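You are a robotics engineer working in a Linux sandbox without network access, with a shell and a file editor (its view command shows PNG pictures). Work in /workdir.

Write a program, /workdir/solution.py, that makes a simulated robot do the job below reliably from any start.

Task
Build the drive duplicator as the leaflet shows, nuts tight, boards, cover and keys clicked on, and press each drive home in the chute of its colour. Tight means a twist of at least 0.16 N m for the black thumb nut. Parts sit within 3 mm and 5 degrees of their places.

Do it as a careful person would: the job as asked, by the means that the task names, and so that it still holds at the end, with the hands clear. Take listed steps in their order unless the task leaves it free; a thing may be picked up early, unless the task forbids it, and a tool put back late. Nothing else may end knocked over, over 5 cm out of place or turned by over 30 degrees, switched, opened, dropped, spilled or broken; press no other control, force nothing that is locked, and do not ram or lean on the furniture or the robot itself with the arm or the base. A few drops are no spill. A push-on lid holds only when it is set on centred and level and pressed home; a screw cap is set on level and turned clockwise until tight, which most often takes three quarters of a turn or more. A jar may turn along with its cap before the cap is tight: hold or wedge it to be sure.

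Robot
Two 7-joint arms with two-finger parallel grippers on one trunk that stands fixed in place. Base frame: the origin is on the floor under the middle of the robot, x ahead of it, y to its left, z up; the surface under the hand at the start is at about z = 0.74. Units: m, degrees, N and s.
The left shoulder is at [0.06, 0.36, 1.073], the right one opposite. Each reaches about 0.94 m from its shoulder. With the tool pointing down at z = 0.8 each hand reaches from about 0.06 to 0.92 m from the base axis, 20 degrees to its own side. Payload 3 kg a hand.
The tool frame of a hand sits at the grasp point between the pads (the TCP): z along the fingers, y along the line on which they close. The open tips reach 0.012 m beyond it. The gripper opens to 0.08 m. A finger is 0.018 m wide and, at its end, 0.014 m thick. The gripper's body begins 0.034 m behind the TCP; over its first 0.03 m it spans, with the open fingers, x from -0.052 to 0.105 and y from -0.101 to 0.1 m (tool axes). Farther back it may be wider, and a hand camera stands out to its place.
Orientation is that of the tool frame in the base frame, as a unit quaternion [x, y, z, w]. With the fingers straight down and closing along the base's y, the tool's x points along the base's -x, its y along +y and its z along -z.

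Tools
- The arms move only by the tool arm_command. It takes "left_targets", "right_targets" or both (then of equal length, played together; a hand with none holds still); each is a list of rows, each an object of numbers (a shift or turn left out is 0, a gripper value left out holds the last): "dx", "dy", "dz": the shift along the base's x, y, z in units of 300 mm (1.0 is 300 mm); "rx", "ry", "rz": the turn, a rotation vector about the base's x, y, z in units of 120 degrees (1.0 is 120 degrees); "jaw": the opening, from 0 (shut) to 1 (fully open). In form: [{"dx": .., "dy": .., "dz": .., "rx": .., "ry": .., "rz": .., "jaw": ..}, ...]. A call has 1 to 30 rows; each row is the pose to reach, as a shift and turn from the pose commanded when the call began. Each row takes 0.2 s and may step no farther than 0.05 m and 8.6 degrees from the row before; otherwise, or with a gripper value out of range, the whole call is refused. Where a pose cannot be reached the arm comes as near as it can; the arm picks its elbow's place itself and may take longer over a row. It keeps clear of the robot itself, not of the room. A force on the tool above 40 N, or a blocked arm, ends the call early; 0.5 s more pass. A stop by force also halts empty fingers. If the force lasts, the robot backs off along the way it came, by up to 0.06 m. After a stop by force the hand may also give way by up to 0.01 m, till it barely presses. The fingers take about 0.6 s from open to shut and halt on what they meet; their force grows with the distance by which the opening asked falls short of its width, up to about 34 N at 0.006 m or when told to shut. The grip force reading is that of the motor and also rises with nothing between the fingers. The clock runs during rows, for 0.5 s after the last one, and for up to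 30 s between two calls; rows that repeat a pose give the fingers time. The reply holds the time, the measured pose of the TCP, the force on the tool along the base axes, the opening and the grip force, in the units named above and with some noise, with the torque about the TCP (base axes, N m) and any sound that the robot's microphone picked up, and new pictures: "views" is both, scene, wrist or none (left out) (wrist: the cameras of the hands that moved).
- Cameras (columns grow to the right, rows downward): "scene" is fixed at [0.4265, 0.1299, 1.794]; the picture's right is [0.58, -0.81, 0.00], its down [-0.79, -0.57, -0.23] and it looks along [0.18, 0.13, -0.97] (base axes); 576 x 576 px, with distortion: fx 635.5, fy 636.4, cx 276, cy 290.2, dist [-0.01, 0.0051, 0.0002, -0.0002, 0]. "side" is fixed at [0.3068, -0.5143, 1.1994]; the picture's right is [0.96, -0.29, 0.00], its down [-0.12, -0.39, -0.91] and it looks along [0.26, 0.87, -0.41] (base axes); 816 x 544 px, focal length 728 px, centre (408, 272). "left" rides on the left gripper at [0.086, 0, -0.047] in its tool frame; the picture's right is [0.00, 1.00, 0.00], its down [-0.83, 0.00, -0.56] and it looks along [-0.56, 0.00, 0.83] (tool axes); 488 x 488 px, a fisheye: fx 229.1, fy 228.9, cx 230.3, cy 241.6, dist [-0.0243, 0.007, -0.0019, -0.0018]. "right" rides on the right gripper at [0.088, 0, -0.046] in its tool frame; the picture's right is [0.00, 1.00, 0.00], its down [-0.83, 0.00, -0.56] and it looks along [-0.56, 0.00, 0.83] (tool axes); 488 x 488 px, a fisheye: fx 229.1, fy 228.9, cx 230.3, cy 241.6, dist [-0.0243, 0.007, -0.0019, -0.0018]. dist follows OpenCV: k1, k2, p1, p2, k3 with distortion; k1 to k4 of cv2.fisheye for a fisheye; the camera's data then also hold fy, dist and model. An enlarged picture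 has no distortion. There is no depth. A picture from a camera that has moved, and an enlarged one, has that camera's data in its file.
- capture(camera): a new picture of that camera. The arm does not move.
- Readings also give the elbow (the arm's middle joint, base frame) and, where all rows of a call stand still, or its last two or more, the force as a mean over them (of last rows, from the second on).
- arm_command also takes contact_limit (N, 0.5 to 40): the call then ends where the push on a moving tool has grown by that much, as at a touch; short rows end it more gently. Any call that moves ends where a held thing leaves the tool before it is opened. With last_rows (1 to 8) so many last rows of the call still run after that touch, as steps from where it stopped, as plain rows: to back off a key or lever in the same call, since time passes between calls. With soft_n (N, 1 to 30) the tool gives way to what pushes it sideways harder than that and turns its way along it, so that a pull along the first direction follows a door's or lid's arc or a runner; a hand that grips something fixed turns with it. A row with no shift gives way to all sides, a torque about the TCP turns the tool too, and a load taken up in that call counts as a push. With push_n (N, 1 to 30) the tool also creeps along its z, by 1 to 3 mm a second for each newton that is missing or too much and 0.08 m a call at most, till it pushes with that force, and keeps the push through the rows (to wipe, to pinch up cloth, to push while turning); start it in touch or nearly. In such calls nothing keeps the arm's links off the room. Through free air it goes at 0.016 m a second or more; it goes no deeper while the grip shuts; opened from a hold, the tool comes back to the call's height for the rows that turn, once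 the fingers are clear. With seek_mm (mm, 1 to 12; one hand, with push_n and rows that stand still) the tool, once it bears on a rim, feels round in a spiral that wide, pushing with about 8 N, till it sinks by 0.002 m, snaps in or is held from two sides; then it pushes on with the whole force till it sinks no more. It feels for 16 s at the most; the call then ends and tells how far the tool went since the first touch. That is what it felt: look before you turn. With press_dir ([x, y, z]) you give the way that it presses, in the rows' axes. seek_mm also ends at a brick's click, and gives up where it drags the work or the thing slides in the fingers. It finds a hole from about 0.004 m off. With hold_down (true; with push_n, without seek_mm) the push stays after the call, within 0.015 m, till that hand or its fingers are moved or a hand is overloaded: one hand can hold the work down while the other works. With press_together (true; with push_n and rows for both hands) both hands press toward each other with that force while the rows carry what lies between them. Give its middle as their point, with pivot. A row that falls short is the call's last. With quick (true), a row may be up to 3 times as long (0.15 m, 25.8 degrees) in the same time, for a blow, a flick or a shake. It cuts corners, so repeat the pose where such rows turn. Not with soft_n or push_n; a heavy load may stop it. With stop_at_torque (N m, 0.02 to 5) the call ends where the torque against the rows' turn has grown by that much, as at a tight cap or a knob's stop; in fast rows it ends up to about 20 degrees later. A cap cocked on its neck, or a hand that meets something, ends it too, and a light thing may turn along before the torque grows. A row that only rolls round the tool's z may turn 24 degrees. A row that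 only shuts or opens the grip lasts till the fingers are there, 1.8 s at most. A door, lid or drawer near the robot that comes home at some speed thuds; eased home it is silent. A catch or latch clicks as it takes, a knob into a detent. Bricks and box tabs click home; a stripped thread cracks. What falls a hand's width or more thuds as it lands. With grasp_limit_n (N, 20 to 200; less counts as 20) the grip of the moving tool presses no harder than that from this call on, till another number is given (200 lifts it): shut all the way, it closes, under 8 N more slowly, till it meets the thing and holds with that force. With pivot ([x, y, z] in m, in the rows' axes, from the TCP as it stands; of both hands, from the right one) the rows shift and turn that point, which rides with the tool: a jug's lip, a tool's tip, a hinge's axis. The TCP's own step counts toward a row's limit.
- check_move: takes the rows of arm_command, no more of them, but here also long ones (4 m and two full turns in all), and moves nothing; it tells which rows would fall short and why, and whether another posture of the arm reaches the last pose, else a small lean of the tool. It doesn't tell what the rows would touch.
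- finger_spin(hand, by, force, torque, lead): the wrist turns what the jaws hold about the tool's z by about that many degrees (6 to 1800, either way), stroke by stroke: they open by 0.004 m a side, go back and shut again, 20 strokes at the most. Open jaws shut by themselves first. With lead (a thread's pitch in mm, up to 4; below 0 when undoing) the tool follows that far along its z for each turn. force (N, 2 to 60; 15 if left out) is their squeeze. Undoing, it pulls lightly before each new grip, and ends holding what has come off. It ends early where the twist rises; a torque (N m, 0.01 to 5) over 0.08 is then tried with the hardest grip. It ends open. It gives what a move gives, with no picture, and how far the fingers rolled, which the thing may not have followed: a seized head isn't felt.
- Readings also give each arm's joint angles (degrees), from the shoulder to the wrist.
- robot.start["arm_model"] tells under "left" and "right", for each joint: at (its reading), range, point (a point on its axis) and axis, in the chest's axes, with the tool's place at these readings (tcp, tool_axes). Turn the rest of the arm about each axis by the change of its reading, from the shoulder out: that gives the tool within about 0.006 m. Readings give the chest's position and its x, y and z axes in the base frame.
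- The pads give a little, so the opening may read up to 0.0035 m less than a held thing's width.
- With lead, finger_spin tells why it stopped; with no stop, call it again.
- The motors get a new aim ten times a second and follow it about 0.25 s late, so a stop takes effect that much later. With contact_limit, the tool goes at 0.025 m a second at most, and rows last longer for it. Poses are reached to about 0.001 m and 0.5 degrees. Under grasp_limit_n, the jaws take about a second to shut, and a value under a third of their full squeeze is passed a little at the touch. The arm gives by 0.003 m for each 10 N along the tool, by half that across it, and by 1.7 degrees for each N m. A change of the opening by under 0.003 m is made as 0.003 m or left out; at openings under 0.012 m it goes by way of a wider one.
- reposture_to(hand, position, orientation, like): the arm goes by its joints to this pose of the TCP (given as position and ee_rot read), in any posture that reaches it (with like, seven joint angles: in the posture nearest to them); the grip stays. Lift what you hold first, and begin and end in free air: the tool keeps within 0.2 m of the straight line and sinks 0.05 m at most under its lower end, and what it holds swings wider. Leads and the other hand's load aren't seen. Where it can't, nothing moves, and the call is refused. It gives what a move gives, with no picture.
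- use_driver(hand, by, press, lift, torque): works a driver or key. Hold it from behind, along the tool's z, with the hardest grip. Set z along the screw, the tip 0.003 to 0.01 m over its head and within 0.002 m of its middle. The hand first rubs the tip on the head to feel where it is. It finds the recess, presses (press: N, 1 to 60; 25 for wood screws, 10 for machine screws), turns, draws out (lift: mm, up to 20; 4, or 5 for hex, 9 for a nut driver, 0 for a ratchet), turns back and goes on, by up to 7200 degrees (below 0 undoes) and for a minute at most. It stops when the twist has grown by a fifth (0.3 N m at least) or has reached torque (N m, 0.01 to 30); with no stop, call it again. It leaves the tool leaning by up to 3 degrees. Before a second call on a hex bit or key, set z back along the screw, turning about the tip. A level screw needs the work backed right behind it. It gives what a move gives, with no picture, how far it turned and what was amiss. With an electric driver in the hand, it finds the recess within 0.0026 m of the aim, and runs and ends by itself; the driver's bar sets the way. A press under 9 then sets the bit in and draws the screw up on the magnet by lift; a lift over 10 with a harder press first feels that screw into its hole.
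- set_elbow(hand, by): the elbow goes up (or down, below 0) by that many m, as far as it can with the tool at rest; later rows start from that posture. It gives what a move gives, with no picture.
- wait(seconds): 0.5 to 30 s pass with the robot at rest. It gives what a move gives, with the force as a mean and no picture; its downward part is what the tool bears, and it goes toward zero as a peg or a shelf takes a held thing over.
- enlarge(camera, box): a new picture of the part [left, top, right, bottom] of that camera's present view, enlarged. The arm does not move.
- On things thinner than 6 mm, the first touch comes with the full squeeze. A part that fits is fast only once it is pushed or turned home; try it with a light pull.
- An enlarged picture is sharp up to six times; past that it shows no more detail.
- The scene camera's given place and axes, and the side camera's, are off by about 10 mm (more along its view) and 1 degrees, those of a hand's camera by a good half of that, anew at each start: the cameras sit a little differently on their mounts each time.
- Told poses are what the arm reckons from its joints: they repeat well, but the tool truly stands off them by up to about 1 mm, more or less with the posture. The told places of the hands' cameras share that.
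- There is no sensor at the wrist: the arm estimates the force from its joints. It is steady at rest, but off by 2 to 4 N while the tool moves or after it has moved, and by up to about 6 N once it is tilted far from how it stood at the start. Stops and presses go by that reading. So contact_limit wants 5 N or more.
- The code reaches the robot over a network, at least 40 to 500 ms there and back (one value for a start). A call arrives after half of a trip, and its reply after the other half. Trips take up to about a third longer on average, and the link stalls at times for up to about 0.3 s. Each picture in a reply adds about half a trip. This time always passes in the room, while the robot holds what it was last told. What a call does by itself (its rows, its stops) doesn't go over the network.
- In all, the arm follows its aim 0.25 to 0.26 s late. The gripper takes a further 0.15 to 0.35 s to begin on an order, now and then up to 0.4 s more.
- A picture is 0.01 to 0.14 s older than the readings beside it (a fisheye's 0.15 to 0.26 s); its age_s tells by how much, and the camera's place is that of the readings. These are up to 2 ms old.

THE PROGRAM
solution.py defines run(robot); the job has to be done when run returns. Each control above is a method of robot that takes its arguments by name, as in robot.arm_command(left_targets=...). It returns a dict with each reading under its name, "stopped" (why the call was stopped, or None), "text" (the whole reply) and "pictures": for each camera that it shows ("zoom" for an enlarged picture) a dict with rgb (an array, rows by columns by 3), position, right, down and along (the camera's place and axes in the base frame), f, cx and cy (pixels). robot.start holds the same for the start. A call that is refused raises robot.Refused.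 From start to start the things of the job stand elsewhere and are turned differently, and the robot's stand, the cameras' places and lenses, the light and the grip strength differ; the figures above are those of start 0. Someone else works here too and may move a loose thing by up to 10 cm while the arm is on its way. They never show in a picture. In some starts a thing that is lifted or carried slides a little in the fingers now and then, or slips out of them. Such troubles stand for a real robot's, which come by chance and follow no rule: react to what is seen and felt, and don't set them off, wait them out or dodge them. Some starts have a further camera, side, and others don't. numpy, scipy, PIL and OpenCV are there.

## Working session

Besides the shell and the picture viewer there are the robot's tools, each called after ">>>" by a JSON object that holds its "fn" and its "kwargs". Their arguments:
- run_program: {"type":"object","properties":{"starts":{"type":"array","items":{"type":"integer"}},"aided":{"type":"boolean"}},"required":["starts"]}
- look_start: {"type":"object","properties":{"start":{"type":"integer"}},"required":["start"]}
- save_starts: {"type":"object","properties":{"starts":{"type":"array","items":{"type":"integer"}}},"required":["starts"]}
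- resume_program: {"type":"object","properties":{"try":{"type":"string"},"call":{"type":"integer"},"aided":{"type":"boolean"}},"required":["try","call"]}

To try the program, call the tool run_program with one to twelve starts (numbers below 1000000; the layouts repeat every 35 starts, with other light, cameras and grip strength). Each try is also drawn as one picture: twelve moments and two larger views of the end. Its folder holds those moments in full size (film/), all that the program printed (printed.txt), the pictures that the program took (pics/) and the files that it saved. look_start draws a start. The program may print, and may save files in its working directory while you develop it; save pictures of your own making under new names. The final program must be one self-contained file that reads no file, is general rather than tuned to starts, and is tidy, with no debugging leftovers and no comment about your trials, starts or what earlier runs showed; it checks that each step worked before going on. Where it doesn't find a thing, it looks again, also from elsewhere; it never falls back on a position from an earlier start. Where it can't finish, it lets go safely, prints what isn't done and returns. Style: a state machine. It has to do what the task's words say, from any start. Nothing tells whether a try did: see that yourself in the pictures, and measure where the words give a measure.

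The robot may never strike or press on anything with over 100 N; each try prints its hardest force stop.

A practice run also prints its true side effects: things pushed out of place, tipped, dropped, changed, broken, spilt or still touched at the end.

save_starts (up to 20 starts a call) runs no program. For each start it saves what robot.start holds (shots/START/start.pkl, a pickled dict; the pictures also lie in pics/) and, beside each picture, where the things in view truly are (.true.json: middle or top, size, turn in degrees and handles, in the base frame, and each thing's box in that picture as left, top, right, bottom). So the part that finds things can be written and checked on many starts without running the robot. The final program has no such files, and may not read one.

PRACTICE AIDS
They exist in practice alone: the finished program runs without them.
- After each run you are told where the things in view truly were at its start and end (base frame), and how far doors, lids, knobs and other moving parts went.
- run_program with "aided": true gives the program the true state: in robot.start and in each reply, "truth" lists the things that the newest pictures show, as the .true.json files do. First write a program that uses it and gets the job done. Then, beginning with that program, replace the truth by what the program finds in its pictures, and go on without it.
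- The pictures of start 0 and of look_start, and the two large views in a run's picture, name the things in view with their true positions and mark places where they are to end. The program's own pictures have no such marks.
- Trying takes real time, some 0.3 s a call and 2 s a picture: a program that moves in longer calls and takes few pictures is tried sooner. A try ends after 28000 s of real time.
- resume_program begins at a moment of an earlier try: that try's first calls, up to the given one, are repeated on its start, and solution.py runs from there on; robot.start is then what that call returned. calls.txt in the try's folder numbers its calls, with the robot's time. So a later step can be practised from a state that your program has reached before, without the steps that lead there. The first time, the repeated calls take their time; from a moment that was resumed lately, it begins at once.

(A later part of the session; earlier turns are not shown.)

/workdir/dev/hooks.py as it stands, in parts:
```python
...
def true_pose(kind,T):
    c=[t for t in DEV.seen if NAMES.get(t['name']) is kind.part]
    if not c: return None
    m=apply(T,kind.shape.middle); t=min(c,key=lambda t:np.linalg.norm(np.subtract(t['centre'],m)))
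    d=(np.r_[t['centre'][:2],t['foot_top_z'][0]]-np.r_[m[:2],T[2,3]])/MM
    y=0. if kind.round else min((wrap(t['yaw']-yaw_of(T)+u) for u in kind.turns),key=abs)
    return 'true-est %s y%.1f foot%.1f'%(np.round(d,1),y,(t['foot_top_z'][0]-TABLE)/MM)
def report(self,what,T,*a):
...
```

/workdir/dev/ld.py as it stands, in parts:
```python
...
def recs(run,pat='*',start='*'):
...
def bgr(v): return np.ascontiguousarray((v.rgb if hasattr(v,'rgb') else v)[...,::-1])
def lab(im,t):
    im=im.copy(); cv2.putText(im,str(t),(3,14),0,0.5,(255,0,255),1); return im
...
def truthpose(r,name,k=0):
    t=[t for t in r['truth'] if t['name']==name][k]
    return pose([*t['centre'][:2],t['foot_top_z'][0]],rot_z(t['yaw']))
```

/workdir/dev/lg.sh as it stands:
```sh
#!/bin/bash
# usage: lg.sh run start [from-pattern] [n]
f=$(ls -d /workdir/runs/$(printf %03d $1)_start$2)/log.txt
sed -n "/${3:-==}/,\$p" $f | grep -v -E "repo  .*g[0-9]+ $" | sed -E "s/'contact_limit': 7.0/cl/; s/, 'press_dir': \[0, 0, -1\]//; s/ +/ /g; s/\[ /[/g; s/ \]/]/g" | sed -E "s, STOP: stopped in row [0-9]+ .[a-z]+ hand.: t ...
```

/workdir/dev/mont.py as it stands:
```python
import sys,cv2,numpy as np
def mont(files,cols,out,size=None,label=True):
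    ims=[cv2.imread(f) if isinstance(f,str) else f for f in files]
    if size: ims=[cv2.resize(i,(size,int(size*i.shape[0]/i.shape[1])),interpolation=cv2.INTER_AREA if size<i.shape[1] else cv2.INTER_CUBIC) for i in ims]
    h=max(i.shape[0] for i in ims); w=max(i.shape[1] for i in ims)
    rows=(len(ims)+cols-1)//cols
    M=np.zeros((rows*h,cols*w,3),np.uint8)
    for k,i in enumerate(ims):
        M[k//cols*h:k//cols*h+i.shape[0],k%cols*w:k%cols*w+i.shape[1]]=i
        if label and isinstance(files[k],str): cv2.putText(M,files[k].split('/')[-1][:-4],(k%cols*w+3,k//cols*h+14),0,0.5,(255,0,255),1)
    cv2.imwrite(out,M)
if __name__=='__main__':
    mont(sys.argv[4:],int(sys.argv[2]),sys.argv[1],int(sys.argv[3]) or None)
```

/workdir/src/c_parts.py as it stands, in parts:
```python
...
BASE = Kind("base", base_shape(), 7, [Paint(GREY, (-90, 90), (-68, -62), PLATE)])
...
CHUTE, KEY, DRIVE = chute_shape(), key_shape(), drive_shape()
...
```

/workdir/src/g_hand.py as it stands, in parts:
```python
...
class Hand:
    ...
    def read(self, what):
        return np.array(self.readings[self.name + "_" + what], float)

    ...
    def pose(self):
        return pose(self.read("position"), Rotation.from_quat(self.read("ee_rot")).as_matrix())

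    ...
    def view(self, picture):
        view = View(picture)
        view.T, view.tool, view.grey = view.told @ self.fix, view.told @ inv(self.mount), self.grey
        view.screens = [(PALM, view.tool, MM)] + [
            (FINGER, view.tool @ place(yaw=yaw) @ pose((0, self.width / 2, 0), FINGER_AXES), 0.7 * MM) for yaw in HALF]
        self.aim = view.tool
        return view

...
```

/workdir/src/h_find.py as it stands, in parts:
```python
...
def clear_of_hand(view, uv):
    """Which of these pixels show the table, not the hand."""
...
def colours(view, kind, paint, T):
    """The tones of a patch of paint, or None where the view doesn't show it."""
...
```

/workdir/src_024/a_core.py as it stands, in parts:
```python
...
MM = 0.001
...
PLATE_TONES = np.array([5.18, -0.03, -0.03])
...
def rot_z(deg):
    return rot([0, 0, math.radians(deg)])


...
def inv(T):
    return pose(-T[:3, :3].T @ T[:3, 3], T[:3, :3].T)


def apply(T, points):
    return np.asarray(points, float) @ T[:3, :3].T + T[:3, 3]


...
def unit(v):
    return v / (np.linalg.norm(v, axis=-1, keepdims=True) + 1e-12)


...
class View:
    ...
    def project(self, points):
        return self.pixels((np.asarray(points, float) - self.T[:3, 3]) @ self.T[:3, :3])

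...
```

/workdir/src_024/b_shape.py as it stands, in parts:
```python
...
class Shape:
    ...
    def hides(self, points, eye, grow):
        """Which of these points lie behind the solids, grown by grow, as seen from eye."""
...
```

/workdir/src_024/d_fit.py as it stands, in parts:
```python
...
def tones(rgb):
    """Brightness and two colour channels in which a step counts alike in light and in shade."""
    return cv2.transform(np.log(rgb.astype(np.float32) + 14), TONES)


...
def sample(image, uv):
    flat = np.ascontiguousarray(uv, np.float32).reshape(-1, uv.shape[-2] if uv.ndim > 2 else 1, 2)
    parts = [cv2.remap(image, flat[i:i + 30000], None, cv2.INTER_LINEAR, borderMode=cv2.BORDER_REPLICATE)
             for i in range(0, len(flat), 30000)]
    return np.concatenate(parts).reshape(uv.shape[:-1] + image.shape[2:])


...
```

```bash
cd /workdir && dev/lg.sh 26 16 "== orange drive -> orange drive" 75 230
```

```text
== orange drive -> orange drive left cost 0.28 w 26.00 at [0. 0. 138.] z [0. 0. -1.] askew 0 call 939 pic 315 t 1712
 #943 1378.2 l arm_ [387.4 -100.9 932.8] F [1.5 0.2 0.7] w35.8 g0 
 sight 0.81 0.83 te [2.8 2.1 -0.9] y-0.0 foot0.0
 level te [2.8 2.1 -0.9] y-0.0 foot0.0 inB [301.1 -194.3 0.] y-81.0
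 #945 1379.4 l arm_ [388.8 -99.5 932.8] F [1.4 0.8 0.1] w35.8 g0 
 #946 1382.8 l arm_ {cl} [388.7 -99.2 878.6] F [-0.4 -1.1 2.8] w35.8 g0 
 #947 1384.3 l arm_ [388.6 -99.1 878.5] F [-0.2 -1.4 2.8] w26.1 g33 
 #948 1385.5 l arm_ [388.6 -99.3 933.4] F [0.4 -0.2 1.1] w0.0 g25 STOP: stopped in row 2 (left hand): the held thing left the tool; the commanded pose is now the 
!! TROUBLE in pick : the orange drive did not come up
 #950 1387.8 l arm_ [388.9 -99. 989.2] F [1.6 0.1 0.5] w0.0 g26 
 #956 1399.7 r arm_ [471.6 -97.7 1066.9] F [1.7 -0.9 -1.2] w79.6 g0 
!! after recover: [('target drive', [389, -95, 813], -179.0, 0)] missing []
== orange drive -> orange drive left cost 0.30 w 26.00 at [0. 0. 138.] z [0. 0. -1.] askew 0 call 979 pic 336 t 1746
 #984 1422.1 l arm_ [388.9 -94.5 933.8] F [0.9 0.5 0.1] w36.0 g0 
 sight 0.66 0.77 te [2.8 3.3 -1.9] y-179.5 foot0.0
 level te [2.8 3.3 -1.9] y-179.5 foot0.0 inB [298.3 -195.7 0.] y-80.0
 #986 1423.3 l arm_ [384.4 -94.7 933.7] F [1.1 -0.2 0.2] w36.0 g0 
 #987 1427.1 l arm_ {cl} [385.6 -96.3 879.3] F [0.9 -1.4 1.9] w36.0 g0 
 #988 1428.6 l arm_ [385.6 -96.2 879.7] F [1.1 -1.4 2.5] w26.2 g33 
 #989 1429.7 l arm_ [385.4 -96.3 934.1] F [0.5 -0.3 -4.8] w26.1 g33 
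 align 0.64 0.79 [1.49 -0.45 -0.58 -0.18 2.17 -0.27] te [0.4 -2.6 -4.1] y180.0 foot80.0 base te [1.3 2.4 -0.2] y0.3 foot0.0
 #997 1440.4 l arm_ [633.1 166.1 961.5] F [0.4 -0.5 -4.3] w26.1 g33 
 #998 1442.1 l arm_ {cl} [633.5 166.2 944.8] F [0.9 -0.4 -4.] w26.1 g33 
 align 0.54 0.77 [1.87 -0.65 0.09 -0.14 2.65 -0.36] te [0.7 -4.2 -3.8] y180.0 foot63.0 base te [1.3 2.2 -0.] y0.4 foot0.0
 #1003 1446.8 l arm_ [633.3 165.2 946.] F [1.3 -1.2 -5.2] w26.1 g34 
 #1004 1447.7 l arm_ {cl} [633.2 165.3 945.9] F [1.3 -1.1 -5.1] w26.1 g33 
 #1005 1448.5 l arm_ [633.2 165.3 945.9] F [1.3 -1.1 -5.2] w26.1 g33 
 #1006 1450.0 l arm_ {cl} [633.5 165.5 940.] F [1. 0.2 -3.5] w26.1 g33 CONTACT
 touch 37.38 te [-1. -5.5 -3.9] y179.5 foot58.0 inB [7.4 4.2 58.] y179.0
 #1008 1452.0 l arm_ [633.4 164.8 948.2] F [1.8 0.2 -5.] w26.1 g33 
 align 0.56 0.78 [2.76 0.92 -0.13 -0.31 3.93 -0.85] te [-1.4 -6.1 -3.9] y179.0 foot67.0 base te [1.4 2.4 -0.1] y0.3 foot0.0
 #1013 1456.9 l arm_ [631.9 164.8 948.6] F [1.7 0.7 -3.5] w26.1 g32 
 #1014 1457.8 l arm_ {cl} [632. 165. 945.4] F [1.9 0.3 -1.8] w26.1 g33 
 align 0.50 0.78 [3.15 1.01 0.45 -0.3 4.29 -0.98] te [-1.7 -6.9 -3.9] y179.4 foot63.0 base te [1.4 2.5 -0.2] y0.3 foot0.0
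 #1019 1462.8 l arm_ [631.8 164.2 946.3] F [1.7 0.8 -3.4] w26.1 g33 
 #1020 1463.7 l arm_ {cl} [631.7 164.2 946.2] F [1.7 0.8 -3.4] w26.1 g34 
 #1021 1464.7 l arm_ [631.7 164.2 946.2] F [1.8 0.8 -3.4] w26.1 g33 
 #1022 1466.2 l arm_ {cl} [632.5 164.2 939.] F [2.5 0.3 -3.2] w26.1 g33 CONTACT
 touch 35.77 te [-3.3 -8.2 -4.4] y179.2 foot56.0 inB [9.6 3.5 56.] y179.0
 #1024 1468.3 l arm_ [631.4 164.7 948.8] F [1.7 0.1 -5.3] w26.1 g33 
 align 0.50 0.74 [3.74 -0.19 0.44 -0.31 5.12 -1.01] te [-1.3 -8.8 -4.2] y179.3 foot66.0 base te [1.5 2.3 0.] y0.3 foot0.0
 #1029 1473.5 l arm_ [633.4 163.4 948.7] F [1.5 -0.3 -4.7] w26.1 g34 
 #1030 1474.4 l arm_ {cl} [633.3 163.4 946.7] F [1.7 -0.9 -4.1] w26.1 g33 
 align 0.51 0.76 [3.93 -0.18 1.25 -0.49 5.93 -1.17] te [-1.5 -9.5 -4.2] y179.1 foot63.0 base te [1.3 2.4 -0.1] y0.3 foot0.0
 #1035 1479.6 l arm_ [632.9 162.9 947.1] F [1.5 -1. -4.3] w26.1 g33 
 #1036 1480.5 l arm_ {cl} [632.9 163.1 947.] F [1.4 -1.1 -4.5] w26.1 g33 
 align 0.49 0.74 [4.14 0.02 2.15 -0.59 6.83 -1.39] te [-1.7 -10.4 -4.6] y178.9 foot62.0 base te [1.3 2.3 -0.2] y0.3 foot0.0
 #1041 1485.4 l arm_ [632.8 163.3 948.5] F [1. -0.6 -4.9] w26.1 g33 
 #1042 1486.3 l arm_ {cl} [632.8 163.5 948.4] F [1.2 -0.8 -4.8] w26.1 g33 
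 #1043 1487.2 l arm_ [632.8 163.5 948.3] F [1.2 -0.7 -4.8] w26.1 g33 
 #1044 1488.9 l arm_ {cl} [633.2 163.6 937.4] F [2.9 0.1 -3.] w26.1 g33 CONTACT
 touch 32.07 te [-2.4 -11.5 -3.8] y178.2 foot53.0 inB [12.4 5. 53.] y178.0
 #1046 1491.0 l arm_ [633.1 163.6 951.4] F [0.8 0.5 -5.9] w26.1 g34 
!! TROUBLE in insert : the orange drive did not go into its place
 #1048 1493.5 l arm_ [632.5 163.7 1006.3] F [1.3 0.4 -4.9] w26.1 g34 
!! after recover: [('target drive', [630, 156, 940], 79.0, 6), ('target drive', [614, 196, 1002], 0.0, 20), ('target drive', [610, 122, 1002], 160.0, 20)] missing []
 down 0.63 [4.11 0.22 3.81 -0.01 -5.95 -1.17] te [1.2 0.9 -6.8] y179.1 foot15.0 inB [303.6 -210.1 15.] y98.0
 #1079 1524.8 l arm_ [385.4 -98.9 900.6] F [1. -0.5 -5.3] w26.1 g33 
 #1080 1526.9 l arm_ {cl} [384.8 -98.6 885.1] F [1.8 -1. -3.5] w26.1 g33 CONTACT
 #1081 1528.2 l arm_ [384.8 -98.7 885.3] F [1.8 -1.1 1.3] w36.2 g0 
 #1082 1529.3 l arm_ [384.9 -99.5 889.1] F [1.6 -0.5 1.2] w36.2 g0 
 #1083 1530.4 l arm_ [384.3 -99.3 943.4] F [2. -0.8 -0.3] w36.2 g0 
== orange drive -> orange drive left cost 0.56 w 26.00 at [-2. 0. 139.] z [0.17 -0. -0.98] askew 0 call 1083 pic 380 t 1892
 #1085 1536.8 l arm_ [389.6 -99.5 933.8] F [1.2 0.4 3.3] w36.2 g0 
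 sight 0.73 0.73 te [1.1 1.5 -0.2] y-179.7 foot0.0
 level te [1.1 1.5 -0.2] y-179.7 foot0.0 inB [298.9 -186.5 0.] y98.0
 #1087 1538.2 l arm_ [399.5 -97.7 933.9] F [0. 0.1 2.6] w36.2 g0 
 #1088 1541.6 l arm_ {cl} [398.7 -97.9 879.9] F [2. 0.2 4.] w36.2 g0 
 #1089 1543.1 l arm_ [398.7 -97.8 879.9] F [2.3 -0.1 4.1] w26.1 g33 
 #1090 1544.3 l arm_ [398.6 -98.2 935.] F [0.7 -0.2 -4.2] w26.1 g33 
 #1092 1547.2 l repo [513.8 29.6 1003.6] F [2.7 0.3 2.] w0.0 g25 heard: thud | stopped (left hand): the held thing left the tool; the commanded pose is now the measured one STOP: stopped (left hand): the held thing left the tool; 
!! TROUBLE in carry : the left arm stopped on its way: stopped (left hand): the held thing left the tool; the commanded pose is now the measured one
 #1127 1585.4 l arm_ [475.6 354.8 1065.8] F [0.9 0.4 1.5] w80.0 g0 
!! after recover: [('target drive', [640, 14, 774], 128.0, 90)] missing ['orange drive']
== teal drive -> teal drive right cost 0.66 w 26.00 at [2. -0. 139.] z [-0.17 0. -0.98] askew 0 call 1201 pic 461 t 2006
```

```bash
cd /workdir && cat src/g_hand.py
```

```text
# ---------------------------------------------------------------- one hand with its camera

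def finger_shape():
    """One finger, standing on its side: x away from the other finger, y along the tool's z."""
    s = Shape()
    s.solids.append(Solid([(0, -45), (27, -45), (14, 12), (0, 12)], -10.5, 10.5))
    return s.done()


def palm_shape():
    s = Shape()
    s.solids.append(Solid(rectangle(-20, 20, -102, 102), -110, -34))
    return s.done()


def pads_shape():
    """The edges of the black pads that the camera sees when the fingers are open."""
    s, front = Shape(0.7), (1, 0, 0)
    s.solids = PALM.solids
    for side in (-1, 1):
        s.edge((8.8, side * 49, -3.5), (8.8, side * 49, 8), front, front)
        s.edge((8.8, side * 41, 9.3), (8.8, side * 48, 9.3), front, front)
        s.edge((7.5, side * 48.8, -5), (-7, side * 48.8, -5), -UP, -UP)
        s.edge((-8.8, side * 41, -5.25), (-8.8, side * 47.5, -5.25), -UP, -UP)
    return s.done()


GIVE = 0.4 * MM
TOUCH = 7.0
FINGER, PALM = finger_shape(), palm_shape()
PADS = pads_shape()
FINGER_AXES = np.array([[0.0, 0, 1], [1, 0, 0], [0, 1, 0]])


class Trouble(Exception):
    """A step did not go as it should."""


class Hand:
    def __init__(self, robot, name, readings):
        self.robot, self.name, self.readings = robot, name, readings
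        self.arm = Arm(name, robot.start)
        self.lens = View(robot.start["pictures"][name])
        self.mount = inv(self.pose) @ self.lens.told
        self.fix, self.grey, self.levels = np.eye(4), PLATE_TONES, [TABLE]
        self.aim, self.jaw = self.pose, OPEN
        self.thing, self.grip, self.hold, self.clicks = None, None, None, 0

    def read(self, what):
        return np.array(self.readings[self.name + "_" + what], float)

    @property
    def pose(self):
        return pose(self.read("position"), Rotation.from_quat(self.read("ee_rot")).as_matrix())

    @property
    def posture(self):
        return self.read("joint angles")

    @property
    def width(self):
        return float(self.read("grip_width"))

    @property
    def load(self):
        return (self.thing.kind.shape, self.hold) if self.thing else None

    def call(self, control, **arguments):
        try:
            reply = getattr(self.robot, control)(**arguments)
        except self.robot.Refused as refusal:
            raise Trouble(f"{control} was refused: {refusal}")
        self.readings.update(reply)
        self.clicks += len(re.findall(r"heard:.*(snap|click)", reply["text"]))
        return reply

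    def move(self, *goals, step=30 * MM, turn=7.0, rest=0, **options):
        """Goes straight through these poses; a number among them is an opening. Gives why it stopped short, or None."""
        path = [(self.aim, self.jaw)]
        for goal in goals:
            start, jaw = path[-1]
            if np.ndim(goal):
                length = np.linalg.norm(goal[:3, 3] - start[:3, 3])
                n = math.ceil(max(length / step, angle_between(start, goal) / turn, 0.1))
                path += [(blend(start, goal, (i + 1) / n), jaw) for i in range(n)]
            else:
                path.append((start, float(np.clip(goal, 0, OPEN))))
        path = path[1:] + path[-1:] * rest
        for first in range(0, len(path), 30):
            rows = []
            for T, self.jaw in path[first:first + 30]:
                numbers = np.r_[(T[:3, 3] - self.aim[:3, 3]) / 0.3, np.degrees(rotvec(T @ inv(self.aim))) / 120,
                                self.jaw / OPEN]
                rows.append(dict(zip(("dx", "dy", "dz", "rx", "ry", "rz", "jaw"), numbers.tolist())))
            stopped = self.call("arm_command", **{self.name + "_targets": rows}, **options)["stopped"]
            self.aim = self.pose if stopped or "push_n" in options else T
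            if stopped:
                return stopped
        return None

    def lift(self, by, **options):
        return self.move(shifted(self.aim, by * UP), **options)

    def descend(self, T, axis=UP):
        """Goes level to above the pose T, and gently down to it along axis. Gives why it stopped short, or None."""
        above = shifted(T, max(0.0, self.aim[2, 3] - T[2, 3]) * axis / axis[2])
        return self.move(above) or self.move(T, step=4 * MM, contact_limit=TOUCH)

    def push(self, force):
        """Presses down harder and harder, until a click or this force, and eases off again.

        The arm gives outward under the load, so its aim is led inward as it goes down."""
        start, idle, depth = self.aim, self.read("ft_force")[2], 0.0
        down = 0.28 * unit((self.arm.shoulder - start[:3, 3]) * [1, 1, 0]) - UP
        while not self.clicks and depth < 35 * MM:
            missing = force - (self.read("ft_force")[2] - np.clip(idle, -3, 3))
            depth += np.clip(missing, 1, 12) * GIVE
            if self.move(shifted(start, depth * down), step=2 * MM, rest=2) or missing < 1:
                break
        self.move(pose(self.pose[:3, 3], start[:3, :3]), step=4 * MM, rest=1)

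    def feel(self):
        """Bears lightly on the part and feels round for the way in. The closing touch takes the push off."""
        self.move(rest=2, push_n=10, press_dir=[0, 0, -1], seek_mm=4)
        self.lift(-8 * MM, step=2 * MM, contact_limit=5)

    def twist(self, end, stroke, loose):
        """Grips, turns clockwise by stroke to the pose end, and opens. Gives the torque that then leaves the arm."""
        stopped = self.move(end @ place(yaw=-stroke), 0, end, turn=17, rest=2)
        held = self.read("moment")[2]
        self.move(loose, rest=2)
        return 0.0 if stopped else held - self.read("moment")[2]

    def swing(self, q):
        """Goes by the joints to the posture q. Gives why it stopped short, or None."""
        T = self.arm.chain(q)[2][0]
        stopped = self.call("reposture_to", hand=self.name, position=T[:3, 3].tolist(), like=list(map(float, q)),
                            orientation=Rotation.from_matrix(T[:3, :3]).as_quat().tolist())["stopped"]
        self.aim = self.pose
        return stopped

    def settle(self):
        self.call("wait", seconds=0.5)

    def view(self, picture):
        view = View(picture)
        view.T, view.tool, view.grey = view.told @ self.fix, view.told @ inv(self.mount), self.grey
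        view.screens = [(PALM, view.tool, MM)] + [
            (FINGER, view.tool @ place(yaw=yaw) @ pose((0, self.width / 2, 0), FINGER_AXES), 0.7 * MM) for yaw in HALF]
        self.aim = view.tool
        return view

    def capture(self):
        return self.view(self.call("capture", camera=self.name)["pictures"][self.name])

    def enlarge(self, middle, half):
        half = int(np.clip(half, 41, 170))
        x, y = np.clip(middle, half, self.lens.size - half).astype(int).tolist()
        return self.view(self.call("enlarge", camera=self.name, box=[x - half, y - half, x + half, y + half])
                         ["pictures"]["zoom"])

    def look(self, points, margin=6 * MM, widest=200):
        """Enlarged pictures that together show these points, none over widest pixels of the camera's own."""
        self.lens.T = self.pose @ self.mount @ self.fix
        uv = self.lens.project(points)
        edge = margin * self.lens.f[0] / np.linalg.norm(points - self.lens.T[:3, 3], axis=1).min()
        span = np.ptp(uv, axis=0) + 1
        tile = ((uv - uv.min(0)) / span * np.ceil(span / widest)).astype(int) @ [1, 100]
        return [self.enlarge((part.min(0) + part.max(0)) / 2, np.ptp(part, axis=0).max() / 2 + edge)
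                for part in (uv[tile == number] for number in np.unique(tile)) if len(part) > len(uv) / 30]
```

```bash
cd /workdir && grep -n "def label_lead" -A32 src/h_find.py; grep -n "def drive_shape" -A32 src/c_parts.py; grep -n "DRIVE" src/c_parts.py
```

```text
184:def label_lead(views, drive, others):
185-    """By how much the face that should bear a drive's label is lighter than its back, which is black."""
186-    lights = []
187-    for side in (-1, 1):
188-        own = np.array([(x, 13 * side, z) for x in (-42, -38, 38, 42) for z in range(90, 138, 4)]) * MM
189-        points, found = apply(drive.T, own), []
190-        for view in views:
191-            uv, eye = view.project(points), view.T[:3, 3]
192-            shown = clear_of_hand(view, uv) & (side * unit(apply(inv(drive.T), eye) - own)[:, 1] > 0.2)
193-            for other in others:
194-                shown &= ~other.kind.shape.hides(apply(inv(other.T), points), apply(inv(other.T), eye), 3 * MM)
195-            found += list((tones(sample(view.rgb, uv[None]))[0] - view.grey)[shown, 0])
196-        lights.append(np.median(found) if len(found) > 8 else -1.05)
197-    return lights[0] - lights[1]
198-
199-
200-def overlap(kind, T, other, at):
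201-    """Whether two things at these poses would stand in each other."""
202-    return any(np.mean(box_room(apply(inv(B) @ A, a.skin), b.low, b.high) < 0) > 0.3
203-               for a, A, b, B in ((kind.shape, T, other.shape, at), (other.shape, at, kind.shape, T)))
204-
205-
206-def choose(sightings, wanted, taken=()):
207-    """The best sightings, as many of each part as the list wanted names. Small things give way to large ones."""
208-    wanted, chosen = list(wanted), []
209-    for _, kind, T in sorted(sightings, key=lambda s: -s[0] - 2 * np.ptp(s[1].part.shape.corners, axis=0).max()):
210-        if kind.part in wanted and not any(overlap(kind, T, other.kind, other.T) for other in chosen + list(taken)):
211-            wanted.remove(kind.part)
212-            chosen.append(Thing(kind, T))
213-    return chosen
214-
215-
216-def stereo(views, things):
112:def drive_shape():
113-    s = Shape(1.5)
114-    s.solids += [Solid(rectangle(-50.8, 50.8, -11, 13), 0, 144), Solid(rectangle(-46, 46, -13, 0), 0, 141),
115-                 Solid(rectangle(-44, 44, -10, 10), 144, 147)]
116-    s.rim(rectangle(-40.2, 40.2, -9.3, 9.3), 147)
117-    s.edge((-45, -11, 144.2), (45, -11, 144.2), UP, (0, -1, 0), weight=0.3)
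118-    for x in (-50.8, 50.8):
119-        out = (np.sign(x), 0, 0)
120-        s.edge((40.2 * out[0], -8.5, 147), (40.2 * out[0], 8.5, 147), UP, out, weight=2)
121-        s.edge((x, 13, 1), (x, 13, 143), out, (0, 1, 0), weight=0.3)
122-        s.edge((x, -10.5, 1), (x, -10.5, 141), out, out, weight=0.15)
123-        s.edge((x, -9, 143.8), (x, 12, 143.8), UP, out, weight=0.5)
124-        s.edge((x, -9, 0), (x, 12, 0), -UP, out, weight=1.5)
125-        for hole in (circle(6.7, z, 1.6, 8) for z in (28.5, 70.1, 130.1)):
126-            for p, q in zip(hole, np.roll(hole, -1, 0)):
127-                s.edge((x, *p), (x, *q), out, out, weight=2.5)
128-    return s.done()
129-
130-
131-class Grip:
132-    """A way to hold a part: the tool's pose T in the part's frame and the width between the pads.
133-
134-    The tips are at (x, y, z) in mm. They close along the part's y, or along its x for a yaw of 90. Where reach or room
135-    is short, the hand meets the part askew, at the pose `first`. The part then lines up with the pads more or less."""
136-
137-    def __init__(self, x, y, z, yaw, pitch, width, cost, roll, skew):
138-        R, slant = tool_down(yaw, pitch), math.radians(math.hypot(roll, skew))
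139-        self.T = pose(np.array([x, y, z + 8 * abs(math.sin(math.radians(pitch)))]) * MM - 12 * MM * R[:, 2], R)
140-        self.first = pose(apply(self.T, 4 * MM * UP), rot_z(skew) @ R @ rot_x(roll)) @ place(z=-4)
141-        self.width, self.askew = width * MM, slant > 0
142-        self.widest = (width + 18 * math.sin(slant)) / math.cos(slant) * MM
143-        self.opening = min(OPEN, self.widest + 10 * MM)
144-        tips = [(u * 9 * MM, v * (self.opening / 2 + 13 * MM), 12 * MM) for u in (-1, 1) for v in (-1, 1)]
242:DRIVE_GRIPS = (grips([(0, 0, 126, 0), (0, 0, 132, 2), (-25, 0, 126, 5), (25, 0, 126, 5)], 0, 26, pitches=range(-60, 61, 10))
252:CHUTE, KEY, DRIVE = chute_shape(), key_shape(), drive_shape()
282:TEAL_DRIVE, ORANGE_DRIVE = (
283:    Kind(name + " drive", DRIVE, 146, [Paint(colour, x, (-6, 6), 147) for x in ((-35, -5), (5, 35))],
284:         holds=DRIVE_GRIPS, presses=presses(0, 0, 147, [0, 45, 90, 135]))
314:    [Seat(kind, "", 0, y, PLATE + 8.5, 44, 6) for kind, y in zip((TEAL_DRIVE, ORANGE_DRIVE), ROWS.values())],
```

```bash
cd /workdir && dev/lg.sh 26 26 "== teal drive -> teal drive" 60 200 | grep -E "==|!!|align|sight|down|touch|inspect|gauge"; echo; dev/lg.sh 26 21 "== teal drive -> teal drive" 22 200; echo; dev/lg.sh 26 19 "== red key" 40 200 | grep -E "==|!!|align|sight|down|touch|inspect|gauge"
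```

```text
== teal drive -> teal drive left cost 5.96 w 26.00 at [-6. 0. 146.] z [0.5 0. -0.87] askew 0 call 962 pic 282 t 1766
 sight 0.61 0.95 te [-1.3 2.8 0.] y0.3 foot4.0
 align 0.36 0.56 [0.08 0.1 0.83 -0.01 0.75 0.16] te [-0.2 2.9 1.1] y-0.3 foot83.0 base te [-0.1 0.1 -0.6] y-0.0 foot0.0
!! TROUBLE in align : the teal drive does not sit right in the fingers
!! after recover: [('source drive', [707, 172, 1027], -90.0, 0), ('source drive', [662, 203, 1047], -180.0, 47), ('source drive', [604, 136, 1011], -20.0, 45)] missing []
 down 0.64 [0.9 0.15 0.62 0.34 -5.84 0.2] te [0.7 -1.1 -5.3] y0.0 foot16.0 inB [264. -275. 16.] y-135.0
== teal drive -> teal drive left cost 2.78 w 26.00 at [0. 0. 138.] z [0. 0. -1.] askew 0 call 1018 pic 310 t 1848
 sight 0.73 0.80 te [0.7 0. 0.1] y-0.3 foot0.0
 align 0.83 0.78 [-0.11 0.46 -0.3 0.29 -0.25 0.03] te [0.1 0.5 -0.7] y0.1 foot82.0 base te [0.3 0.2 -0.1] y-0.1 foot0.0
 align 0.77 0.75 [-0.03 0.48 -0.27 0.4 -0.29 0.14] te [1. 0.2 -0.6] y0.2 foot67.0 base te [0.3 0.2 -0.4] y-0.1 foot0.0
 touch -1.42 te [0.3 -1. -1.4] y-0.3 foot22.0 inB [0. 50. 22.] y0.0
 inspect 0.86 [-0.34 0.66 0.01 0.27 0.13 0.16] te [-0.4 0.5 0.4] y-0.3 foot19.0 inB [-1. 49. 19.] y0.0

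== teal drive -> teal drive left cost 8.69 w 26.00 at [-8. 0. 146.] z [0.64 0. -0.77] askew 0 call 936 pic 303 t 1847
 #939 1627.2 l arm_ [825. -30.9 942.7] F [-0.4 -0.6 -1.6] w36.0 g0 
 sight 0.79 0.95 te [-0.5 0.2 0.3] y-0.5 foot4.0
 level te [-0.5 0.2 0.3] y-0.5 foot4.0 inB [250.6 -162.8 4.] y-76.0
 #942 1629.8 l arm_ [826. -30.8 942.9] F [0.4 -1. -0.2] w36.0 g0 
 #943 1633.5 l arm_ {cl} [826. -30. 891.3] F [-2. 0.6 0.6] w36.0 g0 
 #944 1635.0 l arm_ [826. -30.1 891.2] F [-2.5 0.7 0.7] w26.0 g36 
 #945 1636.6 l arm_ [826.1 -30.6 945.] F [-0.6 -0.1 -6.4] w26.0 g36 
 REFUSED reposture_to reposture_to was refused: it found no way there; nothing moved
!! TROUBLE in carry : reposture_to was refused: it found no way there; nothing moved
 #956 1661.2 r arm_ [657.6 28.4 1065.8] F [0.6 0.5 1.9] w79.7 g0 
!! after recover: [('source drive', [720, 87, 976], -47.0, 0), ('source drive', [466, 243, 1062], -24.0, 20), ('source drive', [209, 380, 1158], 0.0, 39)] missing []
 down 0.72 [1.28 -0.24 -1.08 0.11 -1.43 -0.02] te [-1.5 0.6 -2.4] y-0.1 foot18.0 inB [-174.3 -292.9 18.] y144.0
 #989 1702.6 l arm_ [390.9 -105.5 906.1] F [0.7 -0.2 -5.9] w26.0 g36 
 #990 1705.1 l arm_ {cl} [391. -105.9 887.3] F [1.1 -1.6 -3.6] w26.0 g36 CONTACT
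 #991 1706.8 l arm_ [391. -105.9 887.4] F [0.5 -1.5 0.5] w36.0 g0 
 #992 1707.9 l arm_ [392.8 -107.5 890.2] F [0.2 -1.6 0.2] w36.0 g0 
 #993 1709.2 l arm_ [392.2 -107.4 945.] F [0.1 -1.5 -0.7] w36.0 g0 
== teal drive -> teal drive left cost 2.78 w 26.00 at [0. 0. 138.] z [0. 0. -1.] askew 0 call 993 pic 327 t 1947
 #995 1713.6 l arm_ [387.3 -100.1 933.] F [-1.4 -0.7 2.] w36.0 g0 
 sight 0.89 0.91 te [-1.3 -1.1 -0.1] y-0.4 foot0.0
 level te [-1.3 -1.1 -0.1] y-0.4 foot0.0 inB [-174. -294.9 0.] y144.0

== red key -> red key left cost 0.72 w 15.00 at [0. 0. 14.] z [0. 0. -1.] askew 0 call 811 pic 233 t 1634
 sight 0.85 0.77 te [1.7 0.9 -1.] y0.0 foot0.0
 align 0.82 0.62 [0.02 0.29 -0.35 0.33 -1.78 0.02] te [1.7 1. -1.4] y0.0 foot53.0 base te [1.7 0.2 -1.] y-0.5 foot0.0
 align 0.60 0.48 [0.07 0.38 -0.3 0.54 -1.85 0.04] te [1.6 0.6 -1.1] y0.0 foot38.0 base te [1.7 0.2 -1.] y-0.5 foot0.0
!! TROUBLE in align : the base is not where it was
!! after recover: [('red key cap', [590, 90, 839], -161.0, 2), ('red key cap', [419, 235, 1025], -94.0, 1), ('red key cap', [250, 380, 1211], -27.0, 0)] missing []
 down 1.00 [-0.02 0.3 -0.39 0.28 -1.69 0.01] te [-0.2 0.1 -1.4] y0.0 foot19.0 inB [16. -152. 19.] y64.0
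== red key -> red key right cost 0.72 w 15.00 at [0. 0. 14.] z [0. 0. -1.] askew 0 call 880 pic 265 t 1738
 sight 1.00 0.76 te [0.1 -0.1 0.5] y0.0 foot0.0
 align 0.98 0.76 [0.34 0.35 0.28 0.33 -1.12 0.01] te [-0.7 -0. -0.3] y0.0 foot53.0 base te [-0.8 1.1 -0.] y0.5 foot0.0
 align 0.93 0.72 [0.41 0.26 0.3 -0.1 -1.47 -0.03] te [-0.3 0.5 -0.3] y0.0 foot37.0 base te [-0.6 0.9 -0.1] y0.3 foot0.0
 touch 0.50 te [-0.3 -0.3 -0.6] y0.0 foot28.0 inB [26. -47. 28.] y48.0
```

```bash
cd /workdir && for d in runs/02[2346]_start*; do awk -v d=${d#runs/} '/^== /{on=($0 ~ /^== (teal|orange) drive/); if(on){match($0,/z \[[^]]*\]/); z=substr($0,RSTART,RLENGTH); first=1; h=$0~/ left cost/?"L":"R"}} on&&/^  (align|down)/{ if(first||/down/) print d, h, z, $0; first=0}' $d/log.txt; done | sed -E "s/ +/ /g; s/\[ /[/g; s/ \]/]/g; s/ base true-est.*//; s/true-est/te/; s/ inB.*//; s/_start/_/" | cut -c1-140
```

```text
022_10 R z [-0.5 0. -0.87] align 0.52 0.57 [0.47 0.4 -0.44 -0.05 -0.64 -0.24] te [-0.3 -0.9 -1.1] y-0.3 foot71.0
022_10 R z [-0.5 0. -0.87] down 0.64 [2.32 0.36 0.32 -1.55 1.45 0.56] te [-3.2 0.6 -11.6] y-0.5 foot8.0
022_10 L z [0. 0. -1.] align 0.55 0.67 [-0.5 0.38 -0.23 -0.01 0.19 0.03] te [-0.3 0.9 -1.] y-0.2 foot72.0
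022_11 R z [0. 0. -1.] align 0.80 0.71 [0.23 -0.18 -0.41 -0.24 -0.7 -0.31] te [-0.8 -0. -2.2] y0.2 foot71.0
022_11 R z [0.5 -0. -0.87] down 0.86 [-0.53 0.4 0.21 -0.21 1.3 -0.28] te [0.9 -0.7 -0.3] y179.9 foot20.0
022_11 L z [-0.17 0. -0.98] align 0.71 0.70 [1.17 -0.44 0. 0.34 2.25 0.4] te [-1.6 -3. -12.1] y1.1 foot61.0
023_13 R z [0. 0. -1.] align 0.75 0.74 [-0.03 -0.01 0.2 -0.03 0.24 0.08] te [-0.4 0.4 -1.2] y-0.2 foot82.0
023_13 R z [-0.17 0. -0.98] align 0.80 0.79 [0.55 0.2 0.6 0.26 0.22 0.28] te [-0.7 0.4 -1.1] y0.6 foot81.0
023_15 R z [0. 0. -1.] align 0.79 0.79 [-0.34 -0.31 0.07 -0.14 0.37 -0.24] te [-0.7 -2.2 -0.2] y-0.7 foot82.0
023_15 R z [-0.17 0. -0.98] align 0.73 0.66 [-1.03 -0.39 -0.75 0.19 -2.99 0.17] te [-1.6 4.5 -0.5] y-179.6 foot82.0
023_15 R z [-0.17 0. -0.98] down 0.75 [-1.01 -0.4 -0.78 0.34 -3.05 0.23] te [-4.3 -3.1 -3.5] y179.9 foot17.0
023_15 R z [0.17 -0. -0.98] align 0.87 0.77 [0.24 -0.34 0.27 -0.38 0.06 -0.44] te [-0.7 -1.9 -0.6] y0.1 foot82.0
023_20 R z [0. 0. -1.] down 0.90 [-0.29 -0.11 -0.05 0.1 0.2 0.15] te [-0.4 0.4 -0.1] y0.2 foot20.0
023_20 R z [-0.34 0. -0.94] down 0.84 [-0.52 -0.82 0.87 0.43 1.13 0.86] te [2.3 -0.8 1.7] y0.7 foot21.0
023_20 L z [0. 0. -1.] align 0.72 0.67 [0.27 0.45 0.35 -0.04 0.19 -0.01] te [-1.4 0.1 0.1] y0.2 foot82.0
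023_20 L z [0. 0. -1.] align 0.75 0.70 [1.13 -0.57 -0.06 -0.06 -1.1 -0.01] te [-1.3 0. -2.2] y-0.3 foot81.0
023_22 R z [0. 0. -1.] align 0.92 0.70 [-0.46 -0.02 -0.19 -0.16 0.18 0.09] te [0.7 -0.9 -0.7] y-0.3 foot83.0
023_22 R z [-0.17 0. -0.98] align 0.88 0.76 [0.36 -0.01 0.24 -0.13 -0.01 0.14] te [1.4 -0.3 -0.7] y-0.1 foot82.0
026_16 L z [0.17 0. -0.98] down 0.84 [0.2 0.65 0.21 0.36 0.08 0.07] te [1. 1.1 -0.5] y0.0 foot19.0
026_16 L z [0. 0. -1.] align 0.64 0.79 [1.49 -0.45 -0.58 -0.18 2.17 -0.27] te [0.4 -2.6 -4.1] y180.0 foot80.0
026_16 L z [0. 0. -1.] down 0.63 [4.11 0.22 3.81 -0.01 -5.95 -1.17] te [1.2 0.9 -6.8] y179.1 foot15.0
026_16 R z [-0.17 0. -0.98] align 0.61 0.63 [-0.34 -0.34 -0.16 0.14 0.08 0.39] te [-1.2 -0.3 0.9] y0.6 foot84.0
026_18 R z [0. 0. -1.] align 0.86 0.82 [0.24 -0. 0.06 -0.07 -0.14 0.23] te [1.4 -0.5 -1.2] y0.6 foot82.0
026_18 R z [-0.17 0. -0.98] align 0.88 0.80 [0.37 0.05 0.66 0.34 0.5 0.5] te [1.6 -2.7 1.6] y0.5 foot84.0
026_19 R z [-0.17 0. -0.98] align 0.91 0.80 [0.52 0.05 0.21 0.27 -0.12 0.53] te [-0.8 0.7 0.5] y0.5 foot82.0
026_19 R z [-0.64 0. -0.77] align 0.81 0.78 [0.63 0.45 0.11 -0. -0.12 -0.18] te [0.1 0.2 -0.1] y-0.1 foot83.0
026_21 R z [0. 0. -1.] align 0.94 0.84 [0.35 -0.02 -0.03 0.04 -0.34 0.25] te [1.4 1. -0.6] y-0.1 foot82.0
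026_21 L z [0.64 0. -0.77] down 0.72 [1.28 -0.24 -1.08 0.11 -1.43 -0.02] te [-1.5 0.6 -2.4] y-0.1 foot18.0
026_21 L z [0. 0. -1.] align 0.94 0.76 [-0.11 0.3 -0.33 -0.02 -0.26 -0.33] te [0.3 -0. 0.1] y0.1 foot83.0
026_24 L z [0. 0. -1.] align 0.91 0.82 [-0.1 0.34 0.17 -0.04 0.31 -0.39] te [-1.5 -0.9 -1.8] y-0.5 foot82.0
026_24 L z [0.34 0. -0.94] align 0.67 0.74 [3.13 0.37 -0.41 0.21 0.78 0.12] te [-0.3 -0.1 1.3] y-0.2 foot84.0
026_25 R z [0. 0. -1.] align 0.96 0.87 [-0.33 0.33 -0.28 0.31 -0.03 0.25] te [1.7 -0.3 -0.4] y0.6 foot82.0
026_25 R z [0. 0. -1.] align 0.90 0.82 [-0.8 -0.04 0.33 0.16 1.08 0.62] te [0.9 -0.9 1.] y1.1 foot83.0
026_26 R z [0.17 -0. -0.98] down 0.88 [-0.77 0.14 0.3 0.12 1.18 -0.11] te [-0.5 -0.7 -0.6] y-0.2 foot19.0
026_26 L z [0. 0. -1.] align 0.80 0.75 [0.24 0.43 0.1 0.25 -0.09 0.02] te [0.7 0.5 -1.4] y-0.2 foot81.0
026_26 L z [0.5 0. -0.87] align 0.36 0.56 [0.08 0.1 0.83 -0.01 0.75 0.16] te [-0.2 2.9 1.1] y-0.3 foot83.0
026_26 L z [0.5 0. -0.87] down 0.64 [0.9 0.15 0.62 0.34 -5.84 0.2] te [0.7 -1.1 -5.3] y0.0 foot16.0
026_26 L z [0. 0. -1.] align 0.83 0.78 [-0.11 0.46 -0.3 0.29 -0.25 0.03] te [0.1 0.5 -0.7] y0.1 foot82.0
```

```bash
cd /workdir && cat dev/ld.py dev/sv.py; ls runs/026_start16/ | grep -E "^p3[123]" | tr '\n' ' '
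```

```text
import sys,glob,pickle
sys.path.insert(0,'/workdir/dev')
for _p in sorted(glob.glob('/workdir/src/*.py')):
    exec(compile(open(_p).read(),_p,'exec'))
from mont import mont
np.set_printoptions(precision=3,suppress=True,linewidth=170)
def recs(run,pat='*',start='*'):
    out=[]
    for f in sorted(glob.glob(f'/workdir/runs/{int(run):03d}_start{start}/p[0-9]*_{pat}.pkl')):
        r=pickle.load(open(f,'rb'))
        if r['pic']['rgb'].ndim<3: r['pic']['rgb']=cv2.imdecode(r['pic']['rgb'],1)
        r['v']=View(r['pic'])
        if 'fix' in r: r['v'].T=r['v'].told@r['fix']; r['v'].tool=r['tool']; r['v'].screens=[(PALM if a else FINGER,T,g) for a,T,g in r['screens']]
        r['tag']=r['tag']; r['n']=int(f.split('/')[-1][1:].split('_')[0]); out.append(r)
    return out
def bgr(v): return np.ascontiguousarray((v.rgb if hasattr(v,'rgb') else v)[...,::-1])
def lab(im,t):
    im=im.copy(); cv2.putText(im,str(t),(3,14),0,0.5,(255,0,255),1); return im
def draw(v,items,im=None,match=False):
    im=bgr(v).copy() if im is None else im
    for shape,T,*scr in items:
        o=Outline(v,shape,T,scr[0] if scr else (),most=3000)
        if len(o.index)<1: continue
        o.match(max(2,0.5*o.scale))
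        for u,f,t in zip(o.uv,o.offset,o.trust):
            ok=abs(f)<0.7+0.25*o.scale and t>0.3
            x,y=int(round(u[0])),int(round(u[1]))
            im[y:y+1,x:x+1]=(255,0,255) if ok else (0,255,255)
    return im
def ortho(v,T,x0,x1,y0,y1,z,res,grid=5,plane='xy'):
    xs=np.arange(x0,x1,res);ys=np.arange(y1,y0,-res);X,Y=np.meshgrid(xs,ys);Z=np.full(X.shape,z)
    G=np.stack({'xy':[X,Y,Z],'xz':[X,Z,Y],'yz':[Z,X,Y]}[plane],-1)*MM
    uv=v.project(apply(T,G)).astype(np.float32)
    im=cv2.remap(bgr(v),uv[...,0],uv[...,1],cv2.INTER_CUBIC)
    im=(255*(im/255.)**0.75).astype(np.uint8)
    if grid:
        for x in np.arange(math.ceil(x0/grid)*grid,x1,grid):
            for y in np.arange(math.ceil(y0/grid)*grid,y1,grid):
                cv2.drawMarker(im,(int(round((x-x0)/res)),int(round((y1-y)/res))),(255,0,255),cv2.MARKER_CROSS,3)
            if x%(2*grid)==0: cv2.putText(im,'%g'%x,(int((x-x0)/res)-8,im.shape[0]-3),0,0.4,(255,0,255),1)
        for y in np.arange(math.ceil(y0/grid)*grid,y1,grid): cv2.putText(im,'%g'%y,(0,int((y1-y)/res)+4),0,0.4,(255,0,255),1)
    return im
def truthpose(r,name,k=0):
    t=[t for t in r['truth'] if t['name']==name][k]
    return pose([*t['centre'][:2],t['foot_top_z'][0]],rot_z(t['yaw']))
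exec(open('/workdir/dev/feas2.py').read().split("if __name__")[0])
import hashlib
class St: pass
def stations_of(run,n):
    st=Fake(n).start
    C=pickle.load(open('/workdir/dev/cache/%s.pkl'%hashlib.md5(repr(np.round(np.r_[st['left_position'],st['right_position'],st['pictures']['scene']['position']],3).tolist()).encode()).hexdigest()[:10],'rb'))
    R=recs(run,'survey',n)[:72]; out=[]
    for k in range(0,72,12):
        s=St(); fix,grey=C['hands'][R[k]['cam']=='right']
        for r in R[k:k+12]: r['v'].T=r['v'].told@fix; r['v'].grey=grey
        s.wholes=[R[k+i]['v'] for i in (0,10,11)]; s.zooms=[r['v'] for r in R[k+1:k+10]]; out.append(s)
    return out,C
def true_things(n): return [Thing(NAMES[t['name']],pose([*t['centre'][:2],t['foot_top_z'][0]],rot_z(t['yaw']))) for t in truth(n) if t['name'] in NAMES]
p310_inspect.pkl p311_inspect.pkl p312_inspect.pkl p313_inspect.pkl p314_inspect.pkl p315_sight.pkl p316_recover.pkl p317_recover.pkl p318_recover.pkl p319_recover.pkl p320_recover.pkl p321_recover.pkl p322_recover.pkl p323_recover.pkl p324_recover.pkl p325_recover.pkl p326_recover.pkl p327_recover.pkl p328_recover.pkl p329_recover.pkl p330_recover.pkl p331_recover.pkl p332_recover.pkl p333_recover.pkl p334_recover.pkl p335_recover.pkl p336_sight.pkl p337_align.pkl p338_align.pkl p339_align.pkl 
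```

```bash
cd /workdir && cat > dev/t56.py <<'E'
exec(open('/workdir/dev/ld.py').read())
n=int(sys.argv[1])
R=recs(26,'survey',n)
grey={}
for cam in('left','right'):
    pl=[]
    for r in R[72:]:
        if r['cam']==cam and any(t['name']=='duplicator base' for t in r['truth']):
            r['v'].grey=PLATE_TONES
            c=colours(r['v'],BASE,BASE.paints[0],truthpose(r,'duplicator base'))
            if c is not None: pl.append(c)
    grey[cam]=PLATE_TONES+np.median(np.vstack(pl),0)
def lights(view,T,others):
    out=[]
    for side in (-1, 1):
        own = np.array([(x, 13 * side, z) for x in (-42, -38, 38, 42) for z in range(90, 138, 4)]) * MM
        points=apply(T, own)
        uv, eye = view.project(points), view.T[:3, 3]
        c=side * unit(apply(inv(T), eye) - own)[:, 1]
        shown = clear_of_hand(view, uv) & (c > 0.1)
        for o in others: shown &= ~DRIVE.hides(apply(inv(o), points), apply(inv(o), eye), 3 * MM)
        f=(tones(sample(view.rgb, uv[None]))[0] - view.grey)[shown, 0]
        out.append('%s c%.2f n%d %.2f'%('label' if side<0 else 'back',c.mean(),len(f),np.median(f)) if len(f)>4 else '')
    return ' '.join(out)
ims=[]
for r in recs(26,'recover',n):
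    if r['pic']['rgb'].shape[0]!=488: continue
    r['v'].grey=grey[r['cam']]
    ds=[t for t in r['truth'] if 'drive' in t['name'] and 'chute' not in t['name'] and t['tilt']<3]
    Ts=[pose([*t['centre'][:2],t['foot_top_z'][0]],rot_z(t['yaw'])) for t in ds]
    if 316<=r['n']<=335:
        print(r['n'],r['cam'],r['v'].T[:3,3].round(2),[(t['name'][:6],lights(r['v'],T,[o for o in Ts if o is not T])) for t,T in zip(ds,Ts)])
        ims.append(lab(bgr(r['v']),r['n']))
cv2.imwrite('/workdir/v/a.png',np.hstack(ims))
E
python3 dev/t56.py 16
```

```text
316 right [ 0.42 -0.13  1.14] [('target', ' '), ('source', 'label c0.78 n24 -0.27 ')]
317 right [ 0.42 -0.13  1.14] [('target', ' '), ('source', ' ')]
318 right [ 0.42 -0.13  1.14] [('target', ' '), ('source', ' ')]
319 right [ 0.42 -0.13  1.14] [('target', ' '), ('source', ' ')]
320 right [ 0.42 -0.13  1.14] [('target', ' '), ('source', ' ')]
321 right [ 0.42 -0.13  1.14] [('target', ' '), ('source', ' ')]
322 right [ 0.42 -0.13  1.14] [('target', ' '), ('source', ' ')]
323 right [ 0.42 -0.13  1.14] [('target', ' '), ('source', ' ')]
324 right [ 0.42 -0.13  1.14] [('target', ' '), ('source', ' ')]
325 right [ 0.42 -0.13  1.14] [('target', ' '), ('source', ' ')]
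326 right [ 0.33 -0.07  1.14] [('target', ' '), ('source', ' ')]
327 right [ 0.33 -0.07  1.14] [('target', ' '), ('source', ' ')]
328 right [ 0.33 -0.07  1.14] [('target', ' '), ('source', ' ')]
329 right [ 0.33 -0.07  1.14] [('target', ' '), ('source', ' ')]
330 right [ 0.33 -0.07  1.14] [('target', ' '), ('source', ' ')]
331 right [ 0.33 -0.07  1.14] [('target', ' '), ('source', ' ')]
332 right [ 0.33 -0.07  1.14] [('target', ' '), ('source', ' ')]
333 right [ 0.33 -0.07  1.14] [('target', ' '), ('source', ' ')]
334 right [ 0.33 -0.07  1.14] [('target', ' '), ('source', ' ')]
335 right [ 0.33 -0.07  1.14] [('target', ' '), ('source', ' ')]
```

```bash
cd /workdir && for d in runs/02[36]_start*; do awk -v d=${d#runs/} '/^== .*nut ->/{if(s)print s; s=d" "($0~/ left cost/?"L":"R")} /^  spin/{s=s" "$7} END{print s}' $d/log.txt; done | sed 's/_start/_/' | awk 'NF>2' | cut -c1-150; grep -n "grey" src/h_find.py src/d_fit.py src/a_core.py
```

```text
023_13 L 0.010 0.170 0.190 0.060 -0.040 0.000 0.110 -0.030 0.060 0.170
023_13 R 0.070 0.190 -0.020 -0.070 0.120 -0.060 -0.030 0.210
023_15 R 0.110 0.240 0.510 -0.040
023_15 R 0.100 0.240 0.280 0.030
023_17 L 0.050 0.140 0.240 0.110 0.050 0.080 -0.110 0.180
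023_20 R 0.170 0.170 0.200 -0.100 0.230
023_20 L 0.130 0.210 0.280 0.120
023_22 R -0.010 0.160 0.000 -0.080 -0.020 0.130 0.030 0.130 0.110 -0.060 0.080 0.240 0.160 0.030 0.230
023_22 R -0.050 0.040 0.300 0.220
023_27 R 0.100 0.280 0.140 0.400
026_16 L 0.010 0.000 0.060 0.190 0.130 -0.060 0.060 0.220
026_16 R 0.020 0.110 0.060 0.220 0.240
026_18 L 0.050 0.220 0.310 0.130
026_18 L 0.140 0.240 0.160 0.210
026_19 R 0.000 0.090 0.240 -0.120 0.100 0.060 -0.050 0.130 -0.040 -0.040 0.080 0.160 0.010 0.160 0.040 0.050 0.160 0.110 0.180
026_19 L 0.340 0.300 0.200 0.150
026_21 L 0.110 0.250 0.300 -0.110
026_21 R 0.080 0.280 -0.050 0.230
026_24 R 0.040 0.170 0.170 -0.080 0.100 0.180 0.150 -0.070 0.230
026_24 L 0.180 0.020 0.130 0.060 0.260
026_25 L 0.140 0.180 0.420 0.220
026_25 R 0.150 0.540 -0.060 0.210
026_26 L 0.280 0.090 0.250 0.130
026_26 R 0.170 0.270 0.150 0.070 0.070 0.010 0.030 0.120 -0.020 0.000 0.070 0.000 -0.030 0.140 -0.060 -0.040 0.110 -0.090 -0.070 0.160 -0.020
src/h_find.py:92:    return tones(sample(view.rgb, uv[None, shown]))[0] - view.grey if shown.mean() > 0.5 else None
src/h_find.py:195:            found += list((tones(sample(view.rgb, uv[None]))[0] - view.grey)[shown, 0])
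src/a_core.py:118:        self.screens, self.mask, self.grey = [], None, PLATE_TONES
```

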